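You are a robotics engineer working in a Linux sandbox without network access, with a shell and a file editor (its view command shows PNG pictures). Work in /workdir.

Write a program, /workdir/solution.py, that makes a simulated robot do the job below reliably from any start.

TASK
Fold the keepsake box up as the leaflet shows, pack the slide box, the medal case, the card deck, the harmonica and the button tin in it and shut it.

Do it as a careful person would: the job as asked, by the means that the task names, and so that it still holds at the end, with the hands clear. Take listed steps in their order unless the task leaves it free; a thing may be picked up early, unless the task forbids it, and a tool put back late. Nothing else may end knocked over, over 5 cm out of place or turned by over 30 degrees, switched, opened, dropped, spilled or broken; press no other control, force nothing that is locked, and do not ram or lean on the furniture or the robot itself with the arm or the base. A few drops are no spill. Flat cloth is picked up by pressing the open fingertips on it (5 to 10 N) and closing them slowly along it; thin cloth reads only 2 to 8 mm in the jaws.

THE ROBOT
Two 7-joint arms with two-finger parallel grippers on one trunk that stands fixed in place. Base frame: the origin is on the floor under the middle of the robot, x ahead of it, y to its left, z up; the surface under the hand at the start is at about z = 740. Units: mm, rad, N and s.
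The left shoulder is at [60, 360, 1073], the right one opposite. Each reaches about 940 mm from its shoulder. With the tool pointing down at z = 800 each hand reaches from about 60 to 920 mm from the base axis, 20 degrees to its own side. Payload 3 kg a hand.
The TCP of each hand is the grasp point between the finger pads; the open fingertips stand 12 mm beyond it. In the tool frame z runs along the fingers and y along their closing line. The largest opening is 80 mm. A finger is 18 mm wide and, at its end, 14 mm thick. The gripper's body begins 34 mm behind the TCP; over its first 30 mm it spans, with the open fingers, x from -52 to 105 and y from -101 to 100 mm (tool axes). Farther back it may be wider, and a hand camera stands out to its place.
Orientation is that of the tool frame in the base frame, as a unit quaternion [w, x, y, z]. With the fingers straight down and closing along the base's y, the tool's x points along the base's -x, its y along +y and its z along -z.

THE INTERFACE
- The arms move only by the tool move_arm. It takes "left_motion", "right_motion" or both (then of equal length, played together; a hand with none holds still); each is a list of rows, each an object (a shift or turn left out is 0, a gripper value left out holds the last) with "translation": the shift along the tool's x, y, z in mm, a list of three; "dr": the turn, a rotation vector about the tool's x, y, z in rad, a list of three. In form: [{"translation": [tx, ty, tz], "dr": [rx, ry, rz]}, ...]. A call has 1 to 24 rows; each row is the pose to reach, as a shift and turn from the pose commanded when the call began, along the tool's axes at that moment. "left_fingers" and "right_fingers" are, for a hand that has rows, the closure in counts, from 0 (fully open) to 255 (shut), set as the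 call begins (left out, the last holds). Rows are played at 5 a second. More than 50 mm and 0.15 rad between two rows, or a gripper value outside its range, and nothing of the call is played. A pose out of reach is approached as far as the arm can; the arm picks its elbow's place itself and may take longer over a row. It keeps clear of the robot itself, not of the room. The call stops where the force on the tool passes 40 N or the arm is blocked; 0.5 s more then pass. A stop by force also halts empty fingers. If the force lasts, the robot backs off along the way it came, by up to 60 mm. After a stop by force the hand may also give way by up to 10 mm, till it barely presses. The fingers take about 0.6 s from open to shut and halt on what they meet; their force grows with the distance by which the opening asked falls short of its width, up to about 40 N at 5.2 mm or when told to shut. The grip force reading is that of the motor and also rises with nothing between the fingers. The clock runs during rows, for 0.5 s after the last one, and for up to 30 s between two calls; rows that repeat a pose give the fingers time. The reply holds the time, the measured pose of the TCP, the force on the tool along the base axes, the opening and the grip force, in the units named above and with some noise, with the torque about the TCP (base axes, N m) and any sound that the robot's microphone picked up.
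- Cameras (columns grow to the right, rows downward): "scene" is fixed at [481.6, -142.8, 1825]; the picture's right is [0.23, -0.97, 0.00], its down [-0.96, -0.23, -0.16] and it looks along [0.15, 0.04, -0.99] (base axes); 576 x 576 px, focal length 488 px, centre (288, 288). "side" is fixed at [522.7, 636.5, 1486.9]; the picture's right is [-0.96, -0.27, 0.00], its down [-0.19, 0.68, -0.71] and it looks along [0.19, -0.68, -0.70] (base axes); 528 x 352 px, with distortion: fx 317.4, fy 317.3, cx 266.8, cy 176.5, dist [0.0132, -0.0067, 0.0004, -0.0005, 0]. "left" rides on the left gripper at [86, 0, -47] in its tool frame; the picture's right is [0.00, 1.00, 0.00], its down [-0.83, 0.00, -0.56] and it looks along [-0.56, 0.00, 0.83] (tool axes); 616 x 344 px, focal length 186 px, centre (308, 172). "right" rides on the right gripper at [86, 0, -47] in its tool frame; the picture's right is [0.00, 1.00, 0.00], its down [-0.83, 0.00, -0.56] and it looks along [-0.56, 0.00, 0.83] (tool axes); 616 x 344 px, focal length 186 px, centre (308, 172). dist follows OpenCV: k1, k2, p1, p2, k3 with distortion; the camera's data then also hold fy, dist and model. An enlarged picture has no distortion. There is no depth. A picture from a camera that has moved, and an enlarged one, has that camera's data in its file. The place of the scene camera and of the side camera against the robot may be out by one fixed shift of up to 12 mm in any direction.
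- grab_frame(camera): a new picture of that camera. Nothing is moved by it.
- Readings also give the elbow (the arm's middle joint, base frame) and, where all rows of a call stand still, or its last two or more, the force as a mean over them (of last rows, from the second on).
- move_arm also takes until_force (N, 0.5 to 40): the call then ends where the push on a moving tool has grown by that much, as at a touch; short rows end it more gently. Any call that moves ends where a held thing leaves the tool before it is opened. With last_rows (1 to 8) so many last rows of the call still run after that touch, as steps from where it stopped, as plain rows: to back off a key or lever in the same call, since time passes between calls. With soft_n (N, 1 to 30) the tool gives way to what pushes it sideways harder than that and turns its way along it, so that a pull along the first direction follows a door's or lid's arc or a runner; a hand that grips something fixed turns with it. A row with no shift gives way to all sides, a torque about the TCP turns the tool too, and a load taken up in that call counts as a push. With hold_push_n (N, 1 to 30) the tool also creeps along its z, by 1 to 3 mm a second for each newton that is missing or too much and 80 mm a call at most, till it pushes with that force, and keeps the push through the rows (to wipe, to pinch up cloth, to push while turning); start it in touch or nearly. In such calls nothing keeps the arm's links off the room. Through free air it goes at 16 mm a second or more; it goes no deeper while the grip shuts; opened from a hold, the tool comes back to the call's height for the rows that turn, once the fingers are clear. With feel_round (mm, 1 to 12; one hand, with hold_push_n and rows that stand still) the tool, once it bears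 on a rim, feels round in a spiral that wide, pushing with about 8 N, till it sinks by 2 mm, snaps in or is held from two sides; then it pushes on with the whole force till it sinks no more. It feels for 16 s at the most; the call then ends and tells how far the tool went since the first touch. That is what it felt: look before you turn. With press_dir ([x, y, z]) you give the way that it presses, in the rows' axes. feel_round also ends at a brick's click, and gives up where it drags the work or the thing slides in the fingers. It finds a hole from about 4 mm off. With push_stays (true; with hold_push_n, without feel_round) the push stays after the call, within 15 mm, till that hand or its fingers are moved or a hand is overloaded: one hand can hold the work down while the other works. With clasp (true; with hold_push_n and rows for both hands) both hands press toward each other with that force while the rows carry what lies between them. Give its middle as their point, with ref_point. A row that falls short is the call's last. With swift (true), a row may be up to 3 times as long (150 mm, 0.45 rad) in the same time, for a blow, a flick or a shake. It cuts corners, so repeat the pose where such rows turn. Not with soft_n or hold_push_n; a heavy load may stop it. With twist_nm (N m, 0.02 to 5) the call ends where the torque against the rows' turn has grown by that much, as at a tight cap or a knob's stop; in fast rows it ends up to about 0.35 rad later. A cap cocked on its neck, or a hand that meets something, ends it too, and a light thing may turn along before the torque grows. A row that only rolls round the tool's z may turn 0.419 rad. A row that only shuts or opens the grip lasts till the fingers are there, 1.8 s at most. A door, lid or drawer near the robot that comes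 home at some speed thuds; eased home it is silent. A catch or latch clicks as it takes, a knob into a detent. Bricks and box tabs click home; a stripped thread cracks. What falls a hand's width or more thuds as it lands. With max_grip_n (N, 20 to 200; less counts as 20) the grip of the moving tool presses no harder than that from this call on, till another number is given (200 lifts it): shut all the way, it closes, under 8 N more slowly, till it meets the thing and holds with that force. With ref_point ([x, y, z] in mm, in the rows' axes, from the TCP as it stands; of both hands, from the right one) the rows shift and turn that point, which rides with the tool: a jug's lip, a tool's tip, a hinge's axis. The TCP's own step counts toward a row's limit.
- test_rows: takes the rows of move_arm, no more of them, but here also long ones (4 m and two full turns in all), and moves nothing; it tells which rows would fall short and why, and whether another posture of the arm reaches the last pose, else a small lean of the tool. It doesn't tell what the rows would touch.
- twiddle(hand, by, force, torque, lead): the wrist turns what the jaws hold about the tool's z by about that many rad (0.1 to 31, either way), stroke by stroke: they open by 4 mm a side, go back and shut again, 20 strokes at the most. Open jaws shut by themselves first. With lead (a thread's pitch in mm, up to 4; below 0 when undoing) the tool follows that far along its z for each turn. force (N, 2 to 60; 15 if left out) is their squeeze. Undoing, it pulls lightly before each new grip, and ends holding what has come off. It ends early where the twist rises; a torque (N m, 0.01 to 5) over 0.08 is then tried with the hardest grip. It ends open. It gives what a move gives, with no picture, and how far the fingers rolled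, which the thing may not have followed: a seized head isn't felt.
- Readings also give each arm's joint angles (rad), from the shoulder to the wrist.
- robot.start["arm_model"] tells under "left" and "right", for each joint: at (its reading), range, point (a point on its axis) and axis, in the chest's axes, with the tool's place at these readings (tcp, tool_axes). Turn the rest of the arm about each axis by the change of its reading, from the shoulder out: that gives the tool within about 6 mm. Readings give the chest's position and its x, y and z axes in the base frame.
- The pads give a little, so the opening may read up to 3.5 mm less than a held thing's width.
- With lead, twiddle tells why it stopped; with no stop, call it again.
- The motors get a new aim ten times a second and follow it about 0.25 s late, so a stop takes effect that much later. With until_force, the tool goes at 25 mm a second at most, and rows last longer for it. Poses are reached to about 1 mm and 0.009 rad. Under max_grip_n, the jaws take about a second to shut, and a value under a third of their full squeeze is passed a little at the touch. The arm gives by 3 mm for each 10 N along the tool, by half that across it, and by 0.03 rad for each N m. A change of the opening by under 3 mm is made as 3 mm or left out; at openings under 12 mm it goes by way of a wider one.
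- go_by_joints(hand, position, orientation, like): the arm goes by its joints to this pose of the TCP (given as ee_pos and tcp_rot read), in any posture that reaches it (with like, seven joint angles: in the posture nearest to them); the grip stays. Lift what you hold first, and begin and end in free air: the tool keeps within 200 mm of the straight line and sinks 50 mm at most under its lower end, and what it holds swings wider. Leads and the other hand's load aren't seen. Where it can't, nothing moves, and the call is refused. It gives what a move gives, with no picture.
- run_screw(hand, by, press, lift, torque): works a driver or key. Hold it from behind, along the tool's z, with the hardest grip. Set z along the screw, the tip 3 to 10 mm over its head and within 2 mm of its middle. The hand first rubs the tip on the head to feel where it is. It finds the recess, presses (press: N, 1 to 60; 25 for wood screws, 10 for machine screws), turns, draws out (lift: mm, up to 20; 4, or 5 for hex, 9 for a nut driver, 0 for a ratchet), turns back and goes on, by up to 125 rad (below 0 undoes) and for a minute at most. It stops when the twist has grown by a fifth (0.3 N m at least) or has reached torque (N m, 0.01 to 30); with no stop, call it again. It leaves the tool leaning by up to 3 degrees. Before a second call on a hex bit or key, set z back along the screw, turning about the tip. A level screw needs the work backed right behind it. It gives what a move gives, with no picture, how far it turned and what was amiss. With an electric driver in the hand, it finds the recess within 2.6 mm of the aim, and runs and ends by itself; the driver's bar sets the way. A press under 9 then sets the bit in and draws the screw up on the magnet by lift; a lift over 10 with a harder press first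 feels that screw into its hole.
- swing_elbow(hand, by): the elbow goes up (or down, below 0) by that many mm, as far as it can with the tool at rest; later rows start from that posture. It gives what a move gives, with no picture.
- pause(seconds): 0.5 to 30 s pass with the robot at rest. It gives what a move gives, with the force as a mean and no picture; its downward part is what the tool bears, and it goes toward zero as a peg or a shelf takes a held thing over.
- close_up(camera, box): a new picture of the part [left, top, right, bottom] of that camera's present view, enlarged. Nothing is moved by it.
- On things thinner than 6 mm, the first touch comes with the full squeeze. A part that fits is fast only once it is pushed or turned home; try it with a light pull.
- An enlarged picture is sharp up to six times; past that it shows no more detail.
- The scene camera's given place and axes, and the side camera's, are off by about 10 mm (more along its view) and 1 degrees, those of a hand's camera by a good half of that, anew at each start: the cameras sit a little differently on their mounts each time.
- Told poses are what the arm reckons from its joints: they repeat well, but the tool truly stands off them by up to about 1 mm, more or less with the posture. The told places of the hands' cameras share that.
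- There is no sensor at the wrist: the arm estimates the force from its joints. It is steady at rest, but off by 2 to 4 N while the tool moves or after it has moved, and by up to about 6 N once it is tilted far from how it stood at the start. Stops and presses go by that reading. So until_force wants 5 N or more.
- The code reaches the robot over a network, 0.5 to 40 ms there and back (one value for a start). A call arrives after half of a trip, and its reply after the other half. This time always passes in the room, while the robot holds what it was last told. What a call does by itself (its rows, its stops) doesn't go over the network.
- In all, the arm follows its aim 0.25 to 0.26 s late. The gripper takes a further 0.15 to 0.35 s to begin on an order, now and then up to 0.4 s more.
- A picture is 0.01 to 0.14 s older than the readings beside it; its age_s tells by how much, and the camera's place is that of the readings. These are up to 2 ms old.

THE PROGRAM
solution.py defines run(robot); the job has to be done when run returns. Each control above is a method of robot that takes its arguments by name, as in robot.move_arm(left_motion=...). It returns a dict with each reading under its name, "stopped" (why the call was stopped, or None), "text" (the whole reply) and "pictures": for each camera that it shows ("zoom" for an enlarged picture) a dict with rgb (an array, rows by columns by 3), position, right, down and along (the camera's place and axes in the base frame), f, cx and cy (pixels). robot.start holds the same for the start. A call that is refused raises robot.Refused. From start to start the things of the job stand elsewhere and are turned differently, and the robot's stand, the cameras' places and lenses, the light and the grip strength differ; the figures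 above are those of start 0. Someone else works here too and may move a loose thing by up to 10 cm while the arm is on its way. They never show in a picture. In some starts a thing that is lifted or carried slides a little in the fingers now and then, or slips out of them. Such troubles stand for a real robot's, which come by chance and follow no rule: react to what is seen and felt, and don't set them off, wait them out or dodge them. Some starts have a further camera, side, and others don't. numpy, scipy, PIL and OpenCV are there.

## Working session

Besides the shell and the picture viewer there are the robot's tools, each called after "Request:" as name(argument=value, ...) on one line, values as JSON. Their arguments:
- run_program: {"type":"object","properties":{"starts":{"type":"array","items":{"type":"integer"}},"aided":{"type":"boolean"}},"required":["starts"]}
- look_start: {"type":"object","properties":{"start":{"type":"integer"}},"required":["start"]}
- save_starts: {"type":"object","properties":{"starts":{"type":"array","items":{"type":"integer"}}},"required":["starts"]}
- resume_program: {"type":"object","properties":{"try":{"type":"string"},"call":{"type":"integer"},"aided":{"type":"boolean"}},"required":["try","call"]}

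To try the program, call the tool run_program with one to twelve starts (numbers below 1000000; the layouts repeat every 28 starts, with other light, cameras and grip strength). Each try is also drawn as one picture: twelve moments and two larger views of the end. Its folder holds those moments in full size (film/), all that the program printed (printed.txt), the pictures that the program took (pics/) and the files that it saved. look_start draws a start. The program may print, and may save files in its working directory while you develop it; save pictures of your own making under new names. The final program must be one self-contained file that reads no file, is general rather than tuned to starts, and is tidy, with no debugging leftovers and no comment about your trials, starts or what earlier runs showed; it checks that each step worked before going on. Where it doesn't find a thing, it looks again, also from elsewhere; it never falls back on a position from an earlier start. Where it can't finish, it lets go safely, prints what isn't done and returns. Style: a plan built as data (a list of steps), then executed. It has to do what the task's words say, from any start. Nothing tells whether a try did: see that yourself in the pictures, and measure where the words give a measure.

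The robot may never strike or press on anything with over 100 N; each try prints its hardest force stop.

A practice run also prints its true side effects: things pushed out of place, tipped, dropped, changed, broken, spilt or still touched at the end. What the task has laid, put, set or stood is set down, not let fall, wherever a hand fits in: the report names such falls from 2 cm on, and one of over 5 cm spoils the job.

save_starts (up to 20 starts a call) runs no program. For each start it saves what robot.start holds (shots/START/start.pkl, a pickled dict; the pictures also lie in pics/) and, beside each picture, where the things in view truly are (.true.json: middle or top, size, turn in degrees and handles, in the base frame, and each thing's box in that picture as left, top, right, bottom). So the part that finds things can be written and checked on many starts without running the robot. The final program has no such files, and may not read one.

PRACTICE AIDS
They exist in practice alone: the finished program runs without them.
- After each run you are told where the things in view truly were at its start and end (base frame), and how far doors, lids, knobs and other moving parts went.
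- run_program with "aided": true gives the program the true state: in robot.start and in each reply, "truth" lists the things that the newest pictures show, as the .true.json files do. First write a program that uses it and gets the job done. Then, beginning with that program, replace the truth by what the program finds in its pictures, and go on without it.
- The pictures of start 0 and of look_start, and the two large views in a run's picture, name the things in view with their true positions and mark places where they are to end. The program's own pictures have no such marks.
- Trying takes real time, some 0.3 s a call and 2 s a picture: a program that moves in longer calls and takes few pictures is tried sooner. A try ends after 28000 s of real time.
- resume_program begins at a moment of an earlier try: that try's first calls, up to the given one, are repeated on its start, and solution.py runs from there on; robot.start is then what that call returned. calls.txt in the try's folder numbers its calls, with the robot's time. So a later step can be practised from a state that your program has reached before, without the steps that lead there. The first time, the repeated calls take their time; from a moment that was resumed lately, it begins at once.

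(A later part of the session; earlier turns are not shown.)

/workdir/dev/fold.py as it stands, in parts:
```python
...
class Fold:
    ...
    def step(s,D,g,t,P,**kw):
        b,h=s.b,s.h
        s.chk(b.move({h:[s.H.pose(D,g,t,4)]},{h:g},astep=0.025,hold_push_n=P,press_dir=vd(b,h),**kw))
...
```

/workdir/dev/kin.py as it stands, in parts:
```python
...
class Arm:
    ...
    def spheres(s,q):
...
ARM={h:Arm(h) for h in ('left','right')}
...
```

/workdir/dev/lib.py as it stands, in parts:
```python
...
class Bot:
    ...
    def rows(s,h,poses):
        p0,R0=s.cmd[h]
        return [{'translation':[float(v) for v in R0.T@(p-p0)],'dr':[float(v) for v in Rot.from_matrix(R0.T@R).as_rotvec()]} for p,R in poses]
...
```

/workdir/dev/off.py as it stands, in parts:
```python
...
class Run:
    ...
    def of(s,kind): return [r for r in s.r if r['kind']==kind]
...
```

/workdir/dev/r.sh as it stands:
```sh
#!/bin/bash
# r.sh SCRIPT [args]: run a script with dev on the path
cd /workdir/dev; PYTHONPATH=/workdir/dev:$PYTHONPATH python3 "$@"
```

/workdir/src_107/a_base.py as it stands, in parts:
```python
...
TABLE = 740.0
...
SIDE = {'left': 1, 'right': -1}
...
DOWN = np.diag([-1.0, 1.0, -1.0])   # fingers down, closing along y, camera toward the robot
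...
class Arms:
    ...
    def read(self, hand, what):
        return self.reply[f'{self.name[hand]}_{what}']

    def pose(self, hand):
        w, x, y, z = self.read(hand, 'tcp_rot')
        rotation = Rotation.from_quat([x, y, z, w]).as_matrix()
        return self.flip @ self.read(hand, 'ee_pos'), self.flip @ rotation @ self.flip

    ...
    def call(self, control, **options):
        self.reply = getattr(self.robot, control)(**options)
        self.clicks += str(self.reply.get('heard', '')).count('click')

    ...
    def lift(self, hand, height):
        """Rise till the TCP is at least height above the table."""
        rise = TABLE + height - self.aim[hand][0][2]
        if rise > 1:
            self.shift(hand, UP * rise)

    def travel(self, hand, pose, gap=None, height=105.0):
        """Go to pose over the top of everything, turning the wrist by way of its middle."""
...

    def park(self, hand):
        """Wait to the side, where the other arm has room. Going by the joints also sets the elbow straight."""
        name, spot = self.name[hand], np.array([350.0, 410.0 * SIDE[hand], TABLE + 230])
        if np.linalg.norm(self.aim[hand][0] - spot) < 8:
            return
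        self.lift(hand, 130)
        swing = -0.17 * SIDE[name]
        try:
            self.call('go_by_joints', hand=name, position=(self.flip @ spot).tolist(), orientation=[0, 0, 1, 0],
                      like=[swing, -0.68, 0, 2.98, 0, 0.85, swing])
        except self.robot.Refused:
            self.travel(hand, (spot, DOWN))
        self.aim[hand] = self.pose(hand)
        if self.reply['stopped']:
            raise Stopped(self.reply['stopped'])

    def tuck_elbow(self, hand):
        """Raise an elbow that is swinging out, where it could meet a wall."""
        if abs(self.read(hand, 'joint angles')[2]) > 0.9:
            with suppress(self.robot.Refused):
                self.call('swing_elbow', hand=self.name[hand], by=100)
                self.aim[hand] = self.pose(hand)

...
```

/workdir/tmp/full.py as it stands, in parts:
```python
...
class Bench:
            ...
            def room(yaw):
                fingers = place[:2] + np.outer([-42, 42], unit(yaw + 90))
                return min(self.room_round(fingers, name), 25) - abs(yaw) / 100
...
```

```bash
cd /workdir/dev; cat > /tmp/q.py <<'E'
import glob,pickle,sys,os,collections
from kin import *
def recs(d):
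    out=[]
    with open(d+'/rec.pkl','rb') as f:
        while True:
            try: out.append(pickle.load(f))
            except Exception: return out
tot=0; rows=[]
for d in sorted(glob.glob('/workdir/runs/10[02368]_*')):
    if not os.path.exists(d+'/rec.pkl'): continue
    R=recs(d); step=None; last=None; tot+=1
    worst={}
    for r in R:
        if r['kind']=='step': step=(r['number'],r['title'][:28])
        if r['kind']!='move': continue
        h=r['hand']; sg=1 if h=='left' else -1
        q=np.array(r['q'][h])
        def out(q): 
            S=ARM[h].spheres(q); return (S[:,1]*sg+S[:,3])[:-12].max()
        if r['opts'].get('joints') and last is not None and abs(q[1]+0.68)<0.1 or (r['opts'].get('joints') and r['stopped']):
            q0=np.array(last[h]); 
            if abs(q0[0])>1.2 or abs(q0[2])>0.9:
                o=max(out(q0+(q-q0)*t) for t in np.linspace(0,1,11))
                rows.append((d.split('/')[-1],r['n'],step,h,q0[:3].round(2).tolist(),round(o)))
        last=r['q']
print(tot,len(rows))
for r in rows: print(r)
E
PYTHONPATH=. python3 /tmp/q.py | cut -c1-170 | head -120
```

```text
60 72
('100_start56', 904, (17, 'raise the flap'), 'left', [1.12, 0.72, -0.98], 520)
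('100_start58', 182, (7, 'raise the far side wall'), 'right', [1.74, 0.5, -0.95], 529)
('100_start58', 904, (17, 'raise the flap'), 'left', [1.26, 0.85, -1.1], 519)
('100_start59', 1311, (30, 'take the hands clear'), 'right', [-1.22, -0.23, 1.36], 529)
('100_start60', 293, (8, 'crease the side walls uprigh'), 'right', [1.55, 0.38, -0.85], 530)
('100_start60', 894, (17, 'raise the flap'), 'left', [1.26, 0.71, -1.1], 520)
('100_start62', 881, (17, 'raise the flap'), 'left', [1.33, 0.71, -1.14], 519)
('100_start62', 1252, (30, 'take the hands clear'), 'right', [-0.95, -0.11, 1.09], 529)
('100_start63', 567, (12, 'crease the inner wall'), 'right', [1.2, 0.58, -0.8], 530)
('100_start63', 893, (17, 'raise the flap'), 'left', [1.37, 0.83, -1.17], 520)
('100_start63', 1361, (30, 'take the hands clear'), 'right', [-1.19, -0.22, 1.34], 529)
('100_start64', 1262, (30, 'take the hands clear'), 'right', [-1.27, -0.31, 1.42], 528)
('100_start65', 201, (7, 'raise the far side wall'), 'right', [1.57, 0.45, -0.83], 530)
('100_start65', 917, (17, 'raise the flap'), 'left', [1.07, 0.72, -0.95], 519)
('100_start65', 1290, (30, 'take the hands clear'), 'right', [-1.63, 0.33, 1.7], 569)
('100_start66', 1388, (28, 'bring the lid down and tuck '), 'right', [-0.78, 0.49, 1.09], 546)
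('100_start68', 1177, (17, 'raise the flap'), 'right', [1.27, 0.69, -1.12], 529)
('100_start68', 1580, (29, 'press the lid shut'), 'right', [1.24, 0.95, -0.96], 530)
('100_start68', 1599, (29, 'press the lid shut'), 'left', [-1.8, 0.15, 1.88], 520)
('102_start66', 1120, (17, 'raise the flap'), 'left', [1.11, 0.57, -0.92], 519)
('102_start66', 1438, (30, 'take the hands clear'), 'right', [-0.79, -0.28, 0.92], 529)
('102_start68', 952, (17, 'raise the flap'), 'right', [1.32, 0.74, -1.16], 528)
('102_start68', 1333, (29, 'press the lid shut'), 'right', [1.23, 0.95, -0.95], 529)
('102_start68', 1340, (30, 'take the hands clear'), 'left', [-0.79, -0.27, 0.91], 520)
('102_start84', 190, (7, 'raise the far side wall'), 'right', [1.58, 0.44, -0.84], 533)
('102_start86', 207, (7, 'raise the far side wall'), 'right', [1.78, 0.53, -0.98], 531)
('102_start86', 350, (8, 'crease the side walls uprigh'), 'right', [1.21, 0.3, -0.53], 532)
('102_start86', 912, (17, 'raise the flap'), 'left', [1.24, 0.61, -1.08], 520)
('102_start86', 1283, (30, 'take the hands clear'), 'right', [-0.92, -0.31, 1.03], 531)
('102_start87', 1334, (28, 'bring the lid down and tuck '), 'right', [-0.92, 0.26, 1.05], 529)
('102_start89', 957, (17, 'raise the flap'), 'left', [1.39, 0.82, -1.19], 520)
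('102_start91', 1005, (17, 'raise the flap'), 'left', [1.25, 0.83, -1.09], 519)
('102_start93', 905, (17, 'raise the flap'), 'left', [1.1, 0.78, -0.98], 520)
('103_start114', 231, (7, 'raise the far side wall'), 'right', [1.9, 0.64, -1.04], 533)
('103_start114', 644, (12, 'crease the inner wall'), 'right', [1.21, 0.62, -0.81], 533)
('103_start115', 1080, (17, 'raise the flap'), 'left', [1.13, 0.75, -0.98], 520)
('103_start116', 604, (12, 'crease the inner wall'), 'right', [1.27, 0.63, -0.86], 532)
('103_start118', 855, (17, 'raise the flap'), 'left', [1.35, 0.74, -1.15], 519)
('103_start120', 945, (17, 'raise the flap'), 'left', [1.04, 0.74, -0.93], 521)
('103_start124', 1353, (29, 'press the lid shut'), 'right', [1.24, 0.94, -0.95], 529)
('103_start67', 958, (17, 'raise the flap'), 'left', [1.07, 0.73, -0.95], 520)
('103_start89', 966, (17, 'raise the flap'), 'left', [1.36, 0.79, -1.16], 519)
('103_start93', 339, (8, 'crease the side walls uprigh'), 'right', [1.6, 0.47, -0.85], 531)
('103_start93', 961, (17, 'raise the flap'), 'left', [1.06, 0.7, -0.93], 520)
('106_start14', 218, (7, 'raise the far side wall'), 'right', [1.62, 0.41, -0.88], 529)
('106_start14', 368, (8, 'crease the side walls uprigh'), 'right', [1.47, 0.35, -0.78], 530)
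('106_start14', 1019, (17, 'raise the flap'), 'left', [1.28, 0.78, -1.11], 520)
('106_start19', 883, (17, 'raise the flap'), 'left', [1.02, 0.68, -0.9], 521)
('106_start42', 946, (17, 'raise the flap'), 'left', [1.23, 0.7, -1.09], 520)
('106_start46', 218, (7, 'raise the far side wall'), 'right', [1.54, 0.38, -0.84], 529)
('106_start46', 624, (12, 'crease the inner wall'), 'right', [1.22, 0.63, -0.81], 532)
('106_start46', 959, (17, 'raise the flap'), 'left', [1.37, 0.77, -1.16], 520)
('106_start48', 928, (17, 'raise the flap'), 'left', [1.32, 0.77, -1.13], 520)
('106_start49', 322, (7, 'raise the far side wall'), 'right', [1.45, 0.4, -0.75], 529)
('106_start49', 958, (17, 'raise the flap'), 'left', [1.05, 0.7, -0.93], 521)
('106_start51', 986, (17, 'raise the flap'), 'left', [1.06, 0.75, -0.93], 520)
('108_start14', 193, (7, 'raise the far side wall'), 'right', [1.67, 0.44, -0.92], 530)
('108_start14', 605, (12, 'crease the inner wall'), 'right', [1.24, 0.63, -0.85], 530)
('108_start14', 1065, (17, 'raise the flap'), 'left', [1.08, 0.56, -0.9], 519)
('108_start201', 640, (12, 'crease the inner wall'), 'right', [1.24, 0.61, -0.84], 529)
('108_start205', 969, (17, 'raise the flap'), 'left', [1.12, 0.72, -0.97], 519)
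('108_start206', 883, (17, 'raise the flap'), 'left', [1.36, 0.78, -1.17], 520)
('108_start208', 1361, (29, 'press the lid shut'), 'right', [2.64, -1.31, -1.92], 699)
('108_start208', 1362, (29, 'press the lid shut'), 'right', [1.93, -1.12, -1.57], 703)
('108_start208', 1375, (30, 'take the hands clear'), 'right', [1.9, -1.12, -1.55], 704)
('108_start208', 1376, (30, 'take the hands clear'), 'right', [1.9, -1.11, -1.54], 704)
('108_start208', 1379, (30, 'take the hands clear'), 'right', [1.89, -1.03, -1.54], 697)
('108_start208', 1380, (30, 'take the hands clear'), 'right', [1.83, -1.02, -1.5], 697)
('108_start208', 1382, (30, 'take the hands clear'), 'right', [1.82, -1.02, -1.49], 697)
('108_start208', 1383, (30, 'take the hands clear'), 'right', [1.8, -0.94, -1.49], 690)
('108_start208', 1385, (30, 'take the hands clear'), 'right', [1.7, -0.93, -1.41], 691)
('108_start53', 198, (7, 'raise the far side wall'), 'right', [1.51, 0.37, -0.78], 530)
```

```bash
cd /workdir/dev; cat > /tmp/q.py <<'E'
import glob,pickle,sys,os,collections
from kin import *
def recs(d):
    out=[]
    with open(d+'/rec.pkl','rb') as f:
        while True:
            try: out.append(pickle.load(f))
            except Exception: return out
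flips=[]
for d in sorted(glob.glob('/workdir/runs/10[02368]_*')):
    if not os.path.exists(d+'/rec.pkl'): continue
    R=recs(d); step=None; last=None; done=False; mx={}
    for r in R:
        if r['kind']=='step': step=r['title']; flip=r['arms']['flip'][1,1]
        if r['kind']!='move': continue
        h=r['hand']; L='left' if flip>0 else 'right'
        q=np.array(r['q'][h])
        if step.startswith('raise the back wall and') and h==L and r['opts'].get(h+'_fingers')==255 and not done:
            done=True
            print(d.split('/')[-1],h,r['rows'],np.round(r['pos']),np.array(last[h]).round(2),q.round(2), 'other', np.array(r['q']['left' if h=='right' else 'right']).round(1))
        if q[1]<-0.3 and abs(q[0])>1.0: flips.append((d.split('/')[-1],r['n'],step,h,q[:3].round(2)))
        last=r['q']
for f in flips: print(f)
E
PYTHONPATH=. python3 /tmp/q.py | cut -c1-220 | head -120
```

```text
100_start56 left 14 [554.  28. 869.] [-0.18 -0.68  0.    2.98  0.    0.85 -0.17] [ 0.87  0.48 -0.47  2.15  1.67  1.02 -2.43] other [ 0.3  0.  -0.1  2.3  1.4  0.7 -0.7]
100_start58 left 14 [555.  25. 869.] [-0.17 -0.68 -0.    2.98 -0.    0.85 -0.17] [ 0.88  0.49 -0.48  2.14  1.67  1.02 -2.42] other [-0.   0.   0.3  2.3  1.4  0.7 -0.7]
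100_start59 left 14 [554.  26. 869.] [-0.18 -0.69  0.    2.98  0.01  0.84 -0.18] [ 0.89  0.48 -0.49  2.15  1.68  1.01 -2.43] other [-1.   0.1  1.2  2.3  1.3  0.6 -0.7]
100_start60 left 14 [551.  26. 869.] [-0.16 -0.68 -0.01  2.98 -0.01  0.84 -0.16] [ 0.93  0.49 -0.53  2.16  1.7   1.03 -2.43] other [ 0.3  0.  -0.   2.3  1.4  0.7 -0.7]
100_start61 left 14 [555.  26. 869.] [-0.17 -0.68 -0.    2.98 -0.    0.84 -0.17] [ 0.9   0.5  -0.51  2.14  1.68  1.03 -2.43] other [ 0.3  0.   0.   2.3  1.4  0.7 -0.7]
100_start62 left 14 [556.  26. 870.] [-0.18 -0.68  0.01  2.98  0.    0.85 -0.17] [ 0.87  0.49 -0.48  2.14  1.67  1.02 -2.43] other [-0.4  0.1  0.7  2.3  1.4  0.7 -0.7]
100_start63 left 14 [554.  27. 868.] [-0.18 -0.69  0.    2.98  0.    0.84 -0.18] [ 0.89  0.49 -0.5   2.15  1.68  1.02 -2.43] other [-1.1  0.2  1.5  2.3  1.2  0.5 -0.6]
100_start64 left 14 [555.  27. 869.] [-0.17 -0.68  0.    2.98  0.    0.85 -0.18] [ 0.88  0.49 -0.48  2.14  1.67  1.02 -2.43] other [-1.   0.1  1.3  2.3  1.3  0.6 -0.7]
100_start65 left 14 [559.  29. 869.] [-0.18 -0.69  0.    2.98  0.    0.84 -0.17] [ 0.88  0.5  -0.49  2.14  1.67  1.02 -2.42] other [-0.7  0.1  1.   2.3  1.3  0.7 -0.7]
100_start66 left 14 [554.  28. 869.] [-0.17 -0.68 -0.    2.98 -0.    0.84 -0.17] [ 0.9   0.49 -0.5   2.15  1.68  1.02 -2.43] other [-0.5  0.1  0.8  2.3  1.3  0.7 -0.7]
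100_start68 right 14 [556. -27. 871.] [-0.03 -0.69 -0.17  2.98 -0.14  0.85 -0.07] [ 1.28  0.67 -0.93  2.16  1.84  1.26 -2.4 ] other [-0.6  0.1  0.8  2.3  1.3  0.7 -0.7]
102_start57 left 14 [592.  26. 869.] [-0.18 -0.69  0.01  2.98  0.01  0.84 -0.18] [ 0.76  0.55 -0.4   2.03  1.62  1.02 -2.38] other [-0.3  0.2  0.4  2.2  1.5  0.9 -0.8]
102_start60 left 14 [553.  24. 870.] [-0.16 -0.69 -0.01  2.98 -0.01  0.84 -0.16] [ 0.94  0.5  -0.54  2.15  1.7   1.03 -2.43] other [-0.   0.1  0.2  2.3  1.6  1.  -0.9]
102_start66 left 14 [555.  27. 868.] [-0.18 -0.69  0.01  2.98  0.    0.85 -0.17] [ 0.88  0.49 -0.48  2.15  1.67  1.01 -2.43] other [-0.3  0.1  0.5  2.3  1.6  0.9 -0.9]
102_start68 right 14 [555. -25. 869.] [-0.03 -0.69 -0.17  2.98 -0.14  0.85 -0.06] [ 1.25  0.65 -0.9   2.15  1.81  1.24 -2.39] other [-0.4  0.1  0.5  2.3  1.6  0.9 -0.9]
102_start69 left 14 [557.  28. 870.] [-0.18 -0.68  0.01  2.98  0.01  0.85 -0.18] [ 0.85  0.48 -0.46  2.14  1.66  1.02 -2.43] other [-0.2  0.1  0.4  2.3  1.6  0.9 -0.9]
102_start84 left 14 [551.  26. 871.] [-0.16 -0.68 -0.01  2.98 -0.    0.84 -0.17] [ 0.92  0.48 -0.52  2.16  1.69  1.03 -2.43] other [-0.3  0.1  0.4  2.3  1.6  0.9 -0.9]
102_start86 left 14 [554.  24. 870.] [-0.17 -0.69 -0.    2.98 -0.    0.84 -0.16] [ 0.92  0.5  -0.52  2.14  1.69  1.03 -2.43] other [-0.5  0.1  0.6  2.3  1.6  0.9 -0.9]
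102_start87 left 14 [556.  28. 869.] [-0.15 -0.68 -0.02  2.98 -0.02  0.85 -0.16] [ 0.93  0.5  -0.54  2.15  1.68  1.04 -2.42] other [-0.5  0.1  0.7  2.3  1.6  0.9 -0.9]
102_start91 left 14 [554.  25. 869.] [-0.16 -0.68 -0.01  2.98 -0.01  0.85 -0.16] [ 0.92  0.49 -0.52  2.15  1.69  1.03 -2.43] other [ 0.1  0.1  0.   2.3  1.6  1.  -0.9]
103_start113 left 14 [589.  28. 868.] [-0.17 -0.68 -0.    2.98  0.    0.84 -0.17] [ 0.75  0.54 -0.38  2.04  1.61  1.01 -2.39] other [-0.3  0.2  0.5  2.2  1.6  0.9 -0.9]
103_start114 left 14 [557.  30. 869.] [-0.17 -0.68 -0.    2.98  0.    0.85 -0.17] [ 0.88  0.49 -0.49  2.14  1.67  1.02 -2.43] other [-0.3  0.1  0.5  2.3  1.6  0.9 -0.9]
103_start115 left 14 [556.  23. 869.] [-0.17 -0.68 -0.    2.98 -0.    0.85 -0.17] [ 0.89  0.5  -0.5   2.14  1.68  1.02 -2.42] other [ 0.1  0.1  0.   2.3  1.6  1.  -0.9]
103_start116 left 14 [555.  27. 868.] [-0.16 -0.69 -0.01  2.98 -0.    0.84 -0.16] [ 0.92  0.5  -0.52  2.15  1.69  1.03 -2.43] other [ 0.   0.1  0.1  2.3  1.6  1.  -0.9]
103_start118 left 14 [556.  31. 870.] [-0.17 -0.68 -0.01  2.98 -0.    0.84 -0.18] [ 0.89  0.49 -0.5   2.15  1.66  1.03 -2.43] other [-0.   0.1  0.2  2.3  1.6  0.9 -0.9]
103_start120 left 14 [554.  25. 869.] [-0.18 -0.69  0.01  2.98  0.01  0.85 -0.18] [ 0.87  0.48 -0.47  2.15  1.67  1.01 -2.43] other [-0.6  0.1  0.7  2.3  1.6  0.9 -0.9]
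103_start124 right 14 [556. -28. 869.] [-0.03 -0.69 -0.17  2.98 -0.14  0.85 -0.07] [ 1.24  0.65 -0.89  2.15  1.82  1.24 -2.4 ] other [-0.6  0.2  0.8  2.3  1.6  0.9 -0.9]
103_start125 left 14 [556.  27. 869.] [-0.18 -0.69  0.01  2.98  0.01  0.84 -0.18] [ 0.88  0.49 -0.48  2.14  1.67  1.02 -2.43] other [-0.4  0.1  0.5  2.3  1.6  0.9 -0.9]
103_start67 left 14 [554.  26. 867.] [-0.18 -0.68  0.01  2.98  0.    0.85 -0.18] [ 0.87  0.49 -0.47  2.14  1.67  1.02 -2.43] other [-0.3  0.1  0.4  2.3  1.6  0.9 -0.9]
103_start87 left 14 [556.  28. 869.] [-0.17 -0.69  0.    2.98 -0.    0.84 -0.17] [ 0.91  0.5  -0.52  2.14  1.68  1.04 -2.42] other [-0.4  0.1  0.6  2.3  1.6  0.9 -0.9]
103_start89 left 14 [557.  27. 871.] [-0.18 -0.69  0.01  2.98  0.01  0.84 -0.18] [ 0.9   0.49 -0.51  2.14  1.68  1.02 -2.42] other [-0.   0.1  0.2  2.3  1.6  1.  -0.9]
103_start93 left 14 [555.  30. 870.] [-0.16 -0.68 -0.01  2.98 -0.01  0.84 -0.16] [ 0.94  0.5  -0.56  2.15  1.7   1.04 -2.43] other [-0.4  0.1  0.6  2.3  1.6  0.9 -0.9]
106_start19 left 14 [556.  31. 870.] [-0.16 -0.68 -0.01  2.98 -0.01  0.84 -0.17] [ 0.9   0.49 -0.52  2.15  1.67  1.04 -2.42] other [-0.3  0.1  0.5  2.3  1.6  0.9 -0.9]
106_start42 left 14 [554.  25. 869.] [-0.18 -0.68  0.01  2.98  0.01  0.84 -0.18] [ 0.86  0.48 -0.46  2.15  1.67  1.   -2.43] other [-0.6  0.1  0.8  2.3  1.6  0.9 -0.9]
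106_start43 left 14 [556.  26. 870.] [-0.18 -0.68  0.01  2.98  0.01  0.85 -0.18] [ 0.86  0.48 -0.46  2.14  1.67  1.   -2.42] other [-0.5  0.1  0.7  2.3  1.6  0.9 -0.9]
106_start44 left 14 [552.  26. 870.] [-0.18 -0.69  0.01  2.98  0.01  0.84 -0.18] [ 0.89  0.48 -0.48  2.15  1.68  1.01 -2.43] other [-0.1  0.1  0.2  2.3  1.6  1.  -0.9]
106_start45 left 14 [557.  29. 871.] [-0.18 -0.68  0.01  2.98  0.01  0.84 -0.17] [ 0.86  0.48 -0.47  2.14  1.66  1.02 -2.43] other [-0.6  0.1  0.8  2.3  1.6  0.9 -0.9]
106_start46 left 14 [554.  27. 869.] [-0.16 -0.68 -0.01  2.98 -0.    0.84 -0.17] [ 0.91  0.5  -0.52  2.14  1.67  1.03 -2.43] other [-0.2  0.1  0.4  2.3  1.6  0.9 -0.9]
106_start48 left 14 [550.  26. 869.] [-0.18 -0.68  0.    2.98  0.01  0.85 -0.18] [ 0.89  0.48 -0.48  2.16  1.69  1.   -2.43] other [-0.7  0.2  0.9  2.3  1.6  0.9 -0.9]
106_start49 left 14 [551.  26. 869.] [-0.18 -0.69  0.01  2.98  0.    0.84 -0.17] [ 0.9   0.48 -0.49  2.15  1.68  1.02 -2.43] other [-0.1  0.1  0.3  2.3  1.6  1.  -0.9]
106_start50 left 14 [555.  26. 869.] [-0.18 -0.68  0.    2.98  0.    0.84 -0.18] [ 0.87  0.48 -0.48  2.15  1.67  1.01 -2.43] other [ 0.1  0.1  0.1  2.3  1.6  1.  -0.9]
106_start51 left 14 [556.  27. 870.] [-0.17 -0.68  0.    2.98  0.    0.84 -0.17] [ 0.89  0.49 -0.49  2.14  1.67  1.03 -2.42] other [-0.2  0.1  0.4  2.3  1.6  0.9 -0.9]
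106_start52 left 14 [554.  30. 868.] [-0.17 -0.69  0.    2.98  0.    0.84 -0.17] [ 0.86  0.48 -0.47  2.15  1.66  1.02 -2.43] other [ 0.   0.1  0.2  2.3  1.6  1.  -0.9]
108_start14 left 14 [555.  28. 869.] [-0.16 -0.68 -0.02  2.98 -0.01  0.85 -0.16] [ 0.92  0.5  -0.52  2.15  1.68  1.03 -2.43] other [-0.5  0.1  0.7  2.3  1.6  0.9 -0.9]
108_start200 left 14 [554.  26. 870.] [-0.16 -0.68 -0.    2.98 -0.01  0.85 -0.16] [ 0.91  0.49 -0.52  2.15  1.68  1.04 -2.43] other [-0.1  0.1  0.3  2.3  1.6  1.  -0.9]
108_start201 left 14 [556.  27. 870.] [-0.18 -0.68  0.    2.98  0.    0.84 -0.18] [ 0.88  0.48 -0.48  2.15  1.67  1.02 -2.43] other [ 0.1  0.1  0.1  2.3  1.6  1.  -0.9]
108_start202 left 14 [554.  28. 869.] [-0.18 -0.69  0.01  2.98  0.01  0.84 -0.18] [ 0.87  0.48 -0.48  2.15  1.67  1.02 -2.43] other [-0.6  0.1  0.7  2.3  1.6  0.9 -0.9]
108_start203 left 14 [553.  26. 870.] [-0.16 -0.68 -0.01  2.98 -0.    0.85 -0.17] [ 0.91  0.49 -0.51  2.15  1.68  1.03 -2.43] other [-0.6  0.1  0.8  2.3  1.6  0.9 -0.9]
108_start204 left 14 [555.  25. 868.] [-0.18 -0.68  0.02  2.98  0.01  0.85 -0.18] [ 0.86  0.48 -0.45  2.14  1.66  1.   -2.43] other [-0.7  0.1  0.9  2.3  1.6  0.9 -0.9]
108_start205 left 14 [555.  30. 869.] [-0.17 -0.68  0.    2.98  0.    0.84 -0.17] [ 0.87  0.48 -0.48  2.15  1.66  1.02 -2.43] other [-0.4  0.1  0.6  2.3  1.6  0.9 -0.9]
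108_start206 left 14 [556.  28. 869.] [-0.18 -0.69  0.    2.98  0.01  0.84 -0.18] [ 0.88  0.49 -0.49  2.15  1.68  1.02 -2.43] other [-0.3  0.1  0.5  2.3  1.6  0.9 -0.9]
108_start207 left 14 [554.  27. 870.] [-0.18 -0.68  0.01  2.98  0.    0.85 -0.17] [ 0.88  0.48 -0.48  2.15  1.67  1.02 -2.43] other [-0.4  0.1  0.6  2.3  1.6  0.9 -0.9]
108_start208 right 14 [556. -29. 867.] [ 0.02 -0.7  -0.23  2.98 -0.19  0.86 -0.04] [ 2.45 -0.99 -1.98  2.26  0.4   0.17 -1.81] other [-0.5  0.1  0.6  2.3  1.6  0.9 -0.9]
108_start209 left 14 [556.  30. 868.] [-0.18 -0.68  0.    2.98  0.01  0.84 -0.18] [ 0.86  0.49 -0.47  2.14  1.66  1.02 -2.43] other [-0.   0.1  0.2  2.3  1.6  0.9 -0.9]
108_start53 left 14 [554.  27. 870.] [-0.17 -0.69 -0.    2.98 -0.01  0.84 -0.16] [ 0.9   0.49 -0.51  2.15  1.68  1.03 -2.43] other [-0.7  0.2  0.9  2.3  1.6  0.9 -0.9]
('100_start56', 1213, 'raise the back wall and the lid', 'right', array([ 1.03, -0.36, -0.49]))
('100_start59', 1278, 'raise the back wall and the lid', 'right', array([-1.48, -0.31,  1.55]))
('100_start59', 1281, 'bring the lid down and tuck its flap in', 'right', array([-1.31, -0.34,  1.34]))
('100_start59', 1282, 'bring the lid down and tuck its flap in', 'right', array([-1.79, -0.65,  1.96]))
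('100_start59', 1283, 'bring the lid down and tuck its flap in', 'right', array([-1.81, -0.71,  2.01]))
('100_start59', 1284, 'bring the lid down and tuck its flap in', 'right', array([-1.88, -0.66,  1.98]))
('100_start59', 1286, 'bring the lid down and tuck its flap in', 'right', array([-2.07, -0.77,  2.13]))
('100_start59', 1287, 'bring the lid down and tuck its flap in', 'right', array([-2.18, -0.66,  2.32]))
('100_start59', 1288, 'bring the lid down and tuck its flap in', 'right', array([-2.26, -0.62,  2.38]))
('100_start59', 1289, 'bring the lid down and tuck its flap in', 'right', array([-2.34, -0.59,  2.44]))
('100_start59', 1290, 'bring the lid down and tuck its flap in', 'right', array([-2.35, -0.6 ,  2.43]))
('100_start59', 1291, 'bring the lid down and tuck its flap in', 'right', array([-2.34, -0.62,  2.41]))
('100_start59', 1292, 'bring the lid down and tuck its flap in', 'right', array([-2.35, -0.64,  2.39]))
('100_start59', 1293, 'bring the lid down and tuck its flap in', 'right', array([-2.36, -0.68,  2.38]))
('100_start59', 1294, 'bring the lid down and tuck its flap in', 'right', array([-2.38, -0.7 ,  2.38]))
('100_start59', 1295, 'bring the lid down and tuck its flap in', 'right', array([-2.38, -0.73,  2.37]))
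('100_start59', 1296, 'bring the lid down and tuck its flap in', 'right', array([-2.39, -0.73,  2.37]))
('100_start59', 1297, 'bring the lid down and tuck its flap in', 'right', array([-2.26, -0.53,  2.21]))
('100_start59', 1301, 'press the lid shut', 'right', array([-2.14, -0.66,  2.28]))
('100_start59', 1302, 'press the lid shut', 'right', array([-2.2 , -0.71,  2.35]))
('100_start59', 1304, 'press the lid shut', 'right', array([-2.1 , -0.59,  2.23]))
('100_start63', 1332, 'bring the lid down and tuck its flap in', 'right', array([-2.  , -0.46,  2.27]))
('100_start63', 1333, 'bring the lid down and tuck its flap in', 'right', array([-2.01, -0.52,  2.3 ]))
('100_start63', 1334, 'bring the lid down and tuck its flap in', 'right', array([-2.08, -0.47,  2.24]))
('100_start63', 1336, 'bring the lid down and tuck its flap in', 'right', array([-2.25, -0.61,  2.34]))
('100_start63', 1337, 'bring the lid down and tuck its flap in', 'right', array([-2.17, -0.66,  2.31]))
('100_start63', 1338, 'bring the lid down and tuck its flap in', 'right', array([-2.26, -0.62,  2.38]))
('100_start63', 1339, 'bring the lid down and tuck its flap in', 'right', array([-2.33, -0.59,  2.44]))
('100_start63', 1340, 'bring the lid down and tuck its flap in', 'right', array([-2.35, -0.6 ,  2.44]))
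('100_start63', 1341, 'bring the lid down and tuck its flap in', 'right', array([-2.34, -0.61,  2.42]))
('100_start63', 1342, 'bring the lid down and tuck its flap in', 'right', array([-2.35, -0.63,  2.4 ]))
('100_start63', 1343, 'bring the lid down and tuck its flap in', 'right', array([-2.37, -0.66,  2.4 ]))
('100_start63', 1344, 'bring the lid down and tuck its flap in', 'right', array([-2.38, -0.69,  2.4 ]))
('100_start63', 1345, 'bring the lid down and tuck its flap in', 'right', array([-2.38, -0.72,  2.38]))
('100_start63', 1346, 'bring the lid down and tuck its flap in', 'right', array([-2.38, -0.72,  2.38]))
('100_start63', 1347, 'bring the lid down and tuck its flap in', 'right', array([-2.26, -0.51,  2.22]))
('100_start63', 1351, 'press the lid shut', 'right', array([-2.16, -0.63,  2.32]))
('100_start63', 1352, 'press the lid shut', 'right', array([-2.21, -0.69,  2.38]))
('100_start63', 1354, 'press the lid shut', 'right', array([-2.1 , -0.58,  2.24]))
('100_start64', 1229, 'raise the back wall and the lid', 'right', array([-1.48, -0.4 ,  1.53]))
('100_start64', 1232, 'bring the lid down and tuck its flap in', 'right', array([-1.35, -0.42,  1.36]))
('100_start64', 1233, 'bring the lid down and tuck its flap in', 'right', array([-1.76, -0.69,  1.9 ]))
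('100_start64', 1234, 'bring the lid down and tuck its flap in', 'right', array([-1.78, -0.75,  1.96]))
('100_start64', 1235, 'bring the lid down and tuck its flap in', 'right', array([-1.84, -0.72,  1.92]))
('100_start64', 1237, 'bring the lid down and tuck its flap in', 'right', array([-2.03, -0.82,  2.08]))
('100_start64', 1238, 'bring the lid down and tuck its flap in', 'right', array([-2.18, -0.65,  2.32]))
('100_start64', 1239, 'bring the lid down and tuck its flap in', 'right', array([-2.26, -0.61,  2.38]))
('100_start64', 1240, 'bring the lid down and tuck its flap in', 'right', array([-2.34, -0.58,  2.45]))
('100_start64', 1241, 'bring the lid down and tuck its flap in', 'right', array([-2.35, -0.59,  2.44]))
('100_start64', 1242, 'bring the lid down and tuck its flap in', 'right', array([-2.35, -0.61,  2.42]))
('100_start64', 1243, 'bring the lid down and tuck its flap in', 'right', array([-2.35, -0.62,  2.41]))
('100_start64', 1244, 'bring the lid down and tuck its flap in', 'right', array([-2.37, -0.66,  2.4 ]))
('100_start64', 1245, 'bring the lid down and tuck its flap in', 'right', array([-2.39, -0.69,  2.4 ]))
('100_start64', 1246, 'bring the lid down and tuck its flap in', 'right', array([-2.38, -0.72,  2.38]))
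('100_start64', 1247, 'bring the lid down and tuck its flap in', 'right', array([-2.39, -0.72,  2.39]))
('100_start64', 1248, 'bring the lid down and tuck its flap in', 'right', array([-2.27, -0.51,  2.22]))
('100_start64', 1252, 'press the lid shut', 'right', array([-2.16, -0.63,  2.31]))
('100_start64', 1253, 'press the lid shut', 'right', array([-2.22, -0.68,  2.39]))
('100_start64', 1255, 'press the lid shut', 'right', array([-2.11, -0.57,  2.25]))
('100_start64', 1259, 'press the lid shut', 'right', array([-1.27, -0.31,  1.42]))
('100_start68', 1574, 'press the lid shut', 'left', array([-2.18, -0.61,  2.33]))
('100_start68', 1575, 'press the lid shut', 'left', array([-2.17, -0.61,  2.32]))
('100_start68', 1577, 'press the lid shut', 'left', array([-2.06, -0.51,  2.18]))
('100_start68', 1584, 'press the lid shut', 'left', array([-2.18, -0.61,  2.33]))
('100_start68', 1585, 'press the lid shut', 'left', array([-2.17, -0.62,  2.32]))
```

```bash
cd /workdir; grep -n -i "harmonica\|STOP" runs/108_start208/log.txt | grep -v "^2[7-9][0-9]\|^3[0-9][0-9]" | cut -c1-200; for d in runs/104_*; do echo -n "$d "; done; echo; grep -h "found" runs/10[0-8]_*/log.txt | wc -l; cd dev; cat > /tmp/q.py <<'E'
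import glob,pickle,os
for d in sorted(glob.glob('/workdir/runs/10[0-8]_*')):
    if not os.path.exists(d+'/rec.pkl'): continue
    with open(d+'/rec.pkl','rb') as f:
        while True:
            try: r=pickle.load(f)
            except Exception: break
            if r['kind']=='step' and r['number']==2:
                if r['arms']['flip'][1,1]<0: print(d)
                break
E
python3 /tmp/q.py; cat > /tmp/q2.py <<'E'
from off import *
r=Run('108_start209')
for v in r.of('view'):
    if v['n']>1220: print(v['n'], v['things']['harmonica'], v['true'][:3])
E
./r.sh /tmp/q2.py
```

```text
11:#52 62s   sight harmonica ok [510.8 191.2 -77.2] err [-0.2 -1.8 -0.2] [1.06, 0.51]
21:#61 78s   STOP move_arm stopped in row 6 (right hand): the held thing left the tool; the commanded pose is now the meas | T 708 -6 -7 
33:#75 98s   STOP move_arm stopped in row 7 (right hand): the force on the tool changed by as much as was asked; the comma | T 708 -6 -7 
37:#82 106s   sight harmonica ok [510.2 191.3 -76.5] err [-0.8 -1.7  0.5] [0.97]
38:#82 106s  > spare_place left harmonica
40:#82 106s  > take left harmonica
42:#85 113s  > put_down left harmonica [680.0, 470.0, 0.0]
45:#92 123s   sight harmonica ok [677.2 468.9   0. ] err [-1.8 -1.1  0. ] [1.0]
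114:#497 644s   STOP move_arm stopped in row 2 (left hand): the force on the tool passed its limit at 42 N (the readings are  | T 595 -31 0 WT=8 IW=7 NS=89 nfe=83 nbe=87 FS=89 ffe=84 fbe=86
157:#815 1029s   STOP move_arm stopped in row 2 (right hand): the force on the tool passed its limit at 41 N (the readings are | T 600 -32 0 NS=90 nbe=86 NW=9 FS=90 fbe=85 FWg=95
200:#1141 1439s   STOP move_arm stopped in row 13 (left hand): the force on the tool changed by as much as was asked; the comma | T 601 -30 -1 FW=89 WT=90 IW=90 BW=8 NS=90 nfe=90 FS=90 ffe=90 fbe=86
223:#1193 1505s STEP 24 pack the harmonica (real 1707)
224:#1196 1510s   sight harmonica ok [676.6 469.1   0. ] err [-2.4 -0.9  0. ] [0.99]
225:#1196 1510s  > take left harmonica
227:#1201 1518s   STOP move_arm stopped in row 2 (right hand): the held thing left the tool; the commanded pose is now the meas | T 601 -30 -1 FW=89 WT=90 BW=8 LID=-2 FL=57 nfe=90 NW=97 fbe=86 FWg=95
229:#1209 1527s  > seek harmonica
230:#1213 1532s   sight harmonica ok [676.6 456.9  30. ] err [3.6 0.9 0. ] [0.9]
232:#1216 1536s   sight harmonica ok [670.3 454.4  30. ] err [-2.7 -1.6  0. ] [0.82]
233:#1216 1536s  > take left harmonica
235:#1221 1544s   STOP move_arm stopped in row 2 (right hand): the held thing left the tool; the commanded pose is now the meas | T 601 -30 -1 WT=90 BW=8 LID=-2 FL=57 nfe=90 nbe=87 NW=97 fbe=86 FWg=95
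237:#1229 1554s  > seek harmonica
238:#1233 1559s   sight harmonica ok [679.4 450.3  30. ] err [ 2.4 -1.7 -3. ] [0.83]
240:#1236 1562s   sight harmonica ok [680.1 454.1 212.2] err [ 3.1  2.1 -0.8] [0.9]
241:#1236 1562s  > take left harmonica
244:#1248 1578s  > is_centred left harmonica
248:#1256 1587s   sight harmonica ok [566.5  37.1  -0.8] err [ 2.5 -0.9 -0.8] [0.81]
runs/104_start14 runs/104_start15 runs/104_start16 runs/104_start17 runs/104_start18 runs/104_start19 runs/104_start20 runs/104_start21 runs/104_start22 runs/104_start23 runs/104_start24 runs/104_start25 
78
/workdir/runs/100_start68
/workdir/runs/102_start68
/workdir/runs/103_start124
/workdir/runs/108_start208
1222 [610.  36.  -1.] [641. -31.  -2.]
1228 [611.  38.  -2.] [641. -31.  -2.]
1231 [611.  38.  -2.] [641. -31.  -2.]
1239 [611.  38.  -2.] [641. -31.  -2.]
1243 [611.  38.  -2.] [641. -31.  -2.]
1245 [611.  38.  -2.] [641. -31.  -2.]
1251 [611.  38.  -2.] [641. -31.  -2.]
1254 [611.  38.  -2.] [641. -31.  -2.]
1263 [ 589. -137.   -1.] [ 621. -205.   -1.]
1266 [ 589. -137.   -1.] [ 621. -205.   -1.]
1288 [ 589. -137.   -1.] [ 620. -206.   -1.]
1309 [ 589. -139.   -1.] [ 620. -208.   -1.]
1312 [ 589. -139.   -1.] [ 620. -208.   -1.]
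1322 [ 589. -139.   -1.] [ 620. -208.   -1.]
1325 [ 589. -139.   -1.] [ 620. -208.   -1.]
```

```bash
cd /workdir; python3 - <<'E'
p='src/a_base.py'
s=open(p).read()
a=s.index("    def park(self, hand):")
b=s.index("    def tuck_elbow(self, hand):")
s=s[:a]+'''    def park(self, hand):
        """Wait to the side, where the other arm has room. Going by the joints also sets the elbow straight."""
        spot = np.array([350.0, 410.0 * SIDE[hand], TABLE + 230])
        if np.linalg.norm(self.aim[hand][0] - spot) < 8:
            return
        self.lift(hand, 130)
        swing = -0.17 * SIDE[hand]
        with suppress(self.robot.Refused):
            self.call('go_by_joints', hand=self.name[hand], position=(self.flip @ spot).tolist(),
                      orientation=[0, 0, 1, 0], like=[swing, -0.68, 0, 2.98, 0, 0.85, swing])
            self.aim[hand] = self.pose(hand)
            if not self.reply['stopped']:
                return
            self.tuck_elbow(hand)
        self.travel(hand, (spot, DOWN))
        self.aim[hand] = self.pose(hand)

'''+s[b:]
open(p,'w').write(s)
E
python3 dev/mk.py
```

```text
(no output)
```

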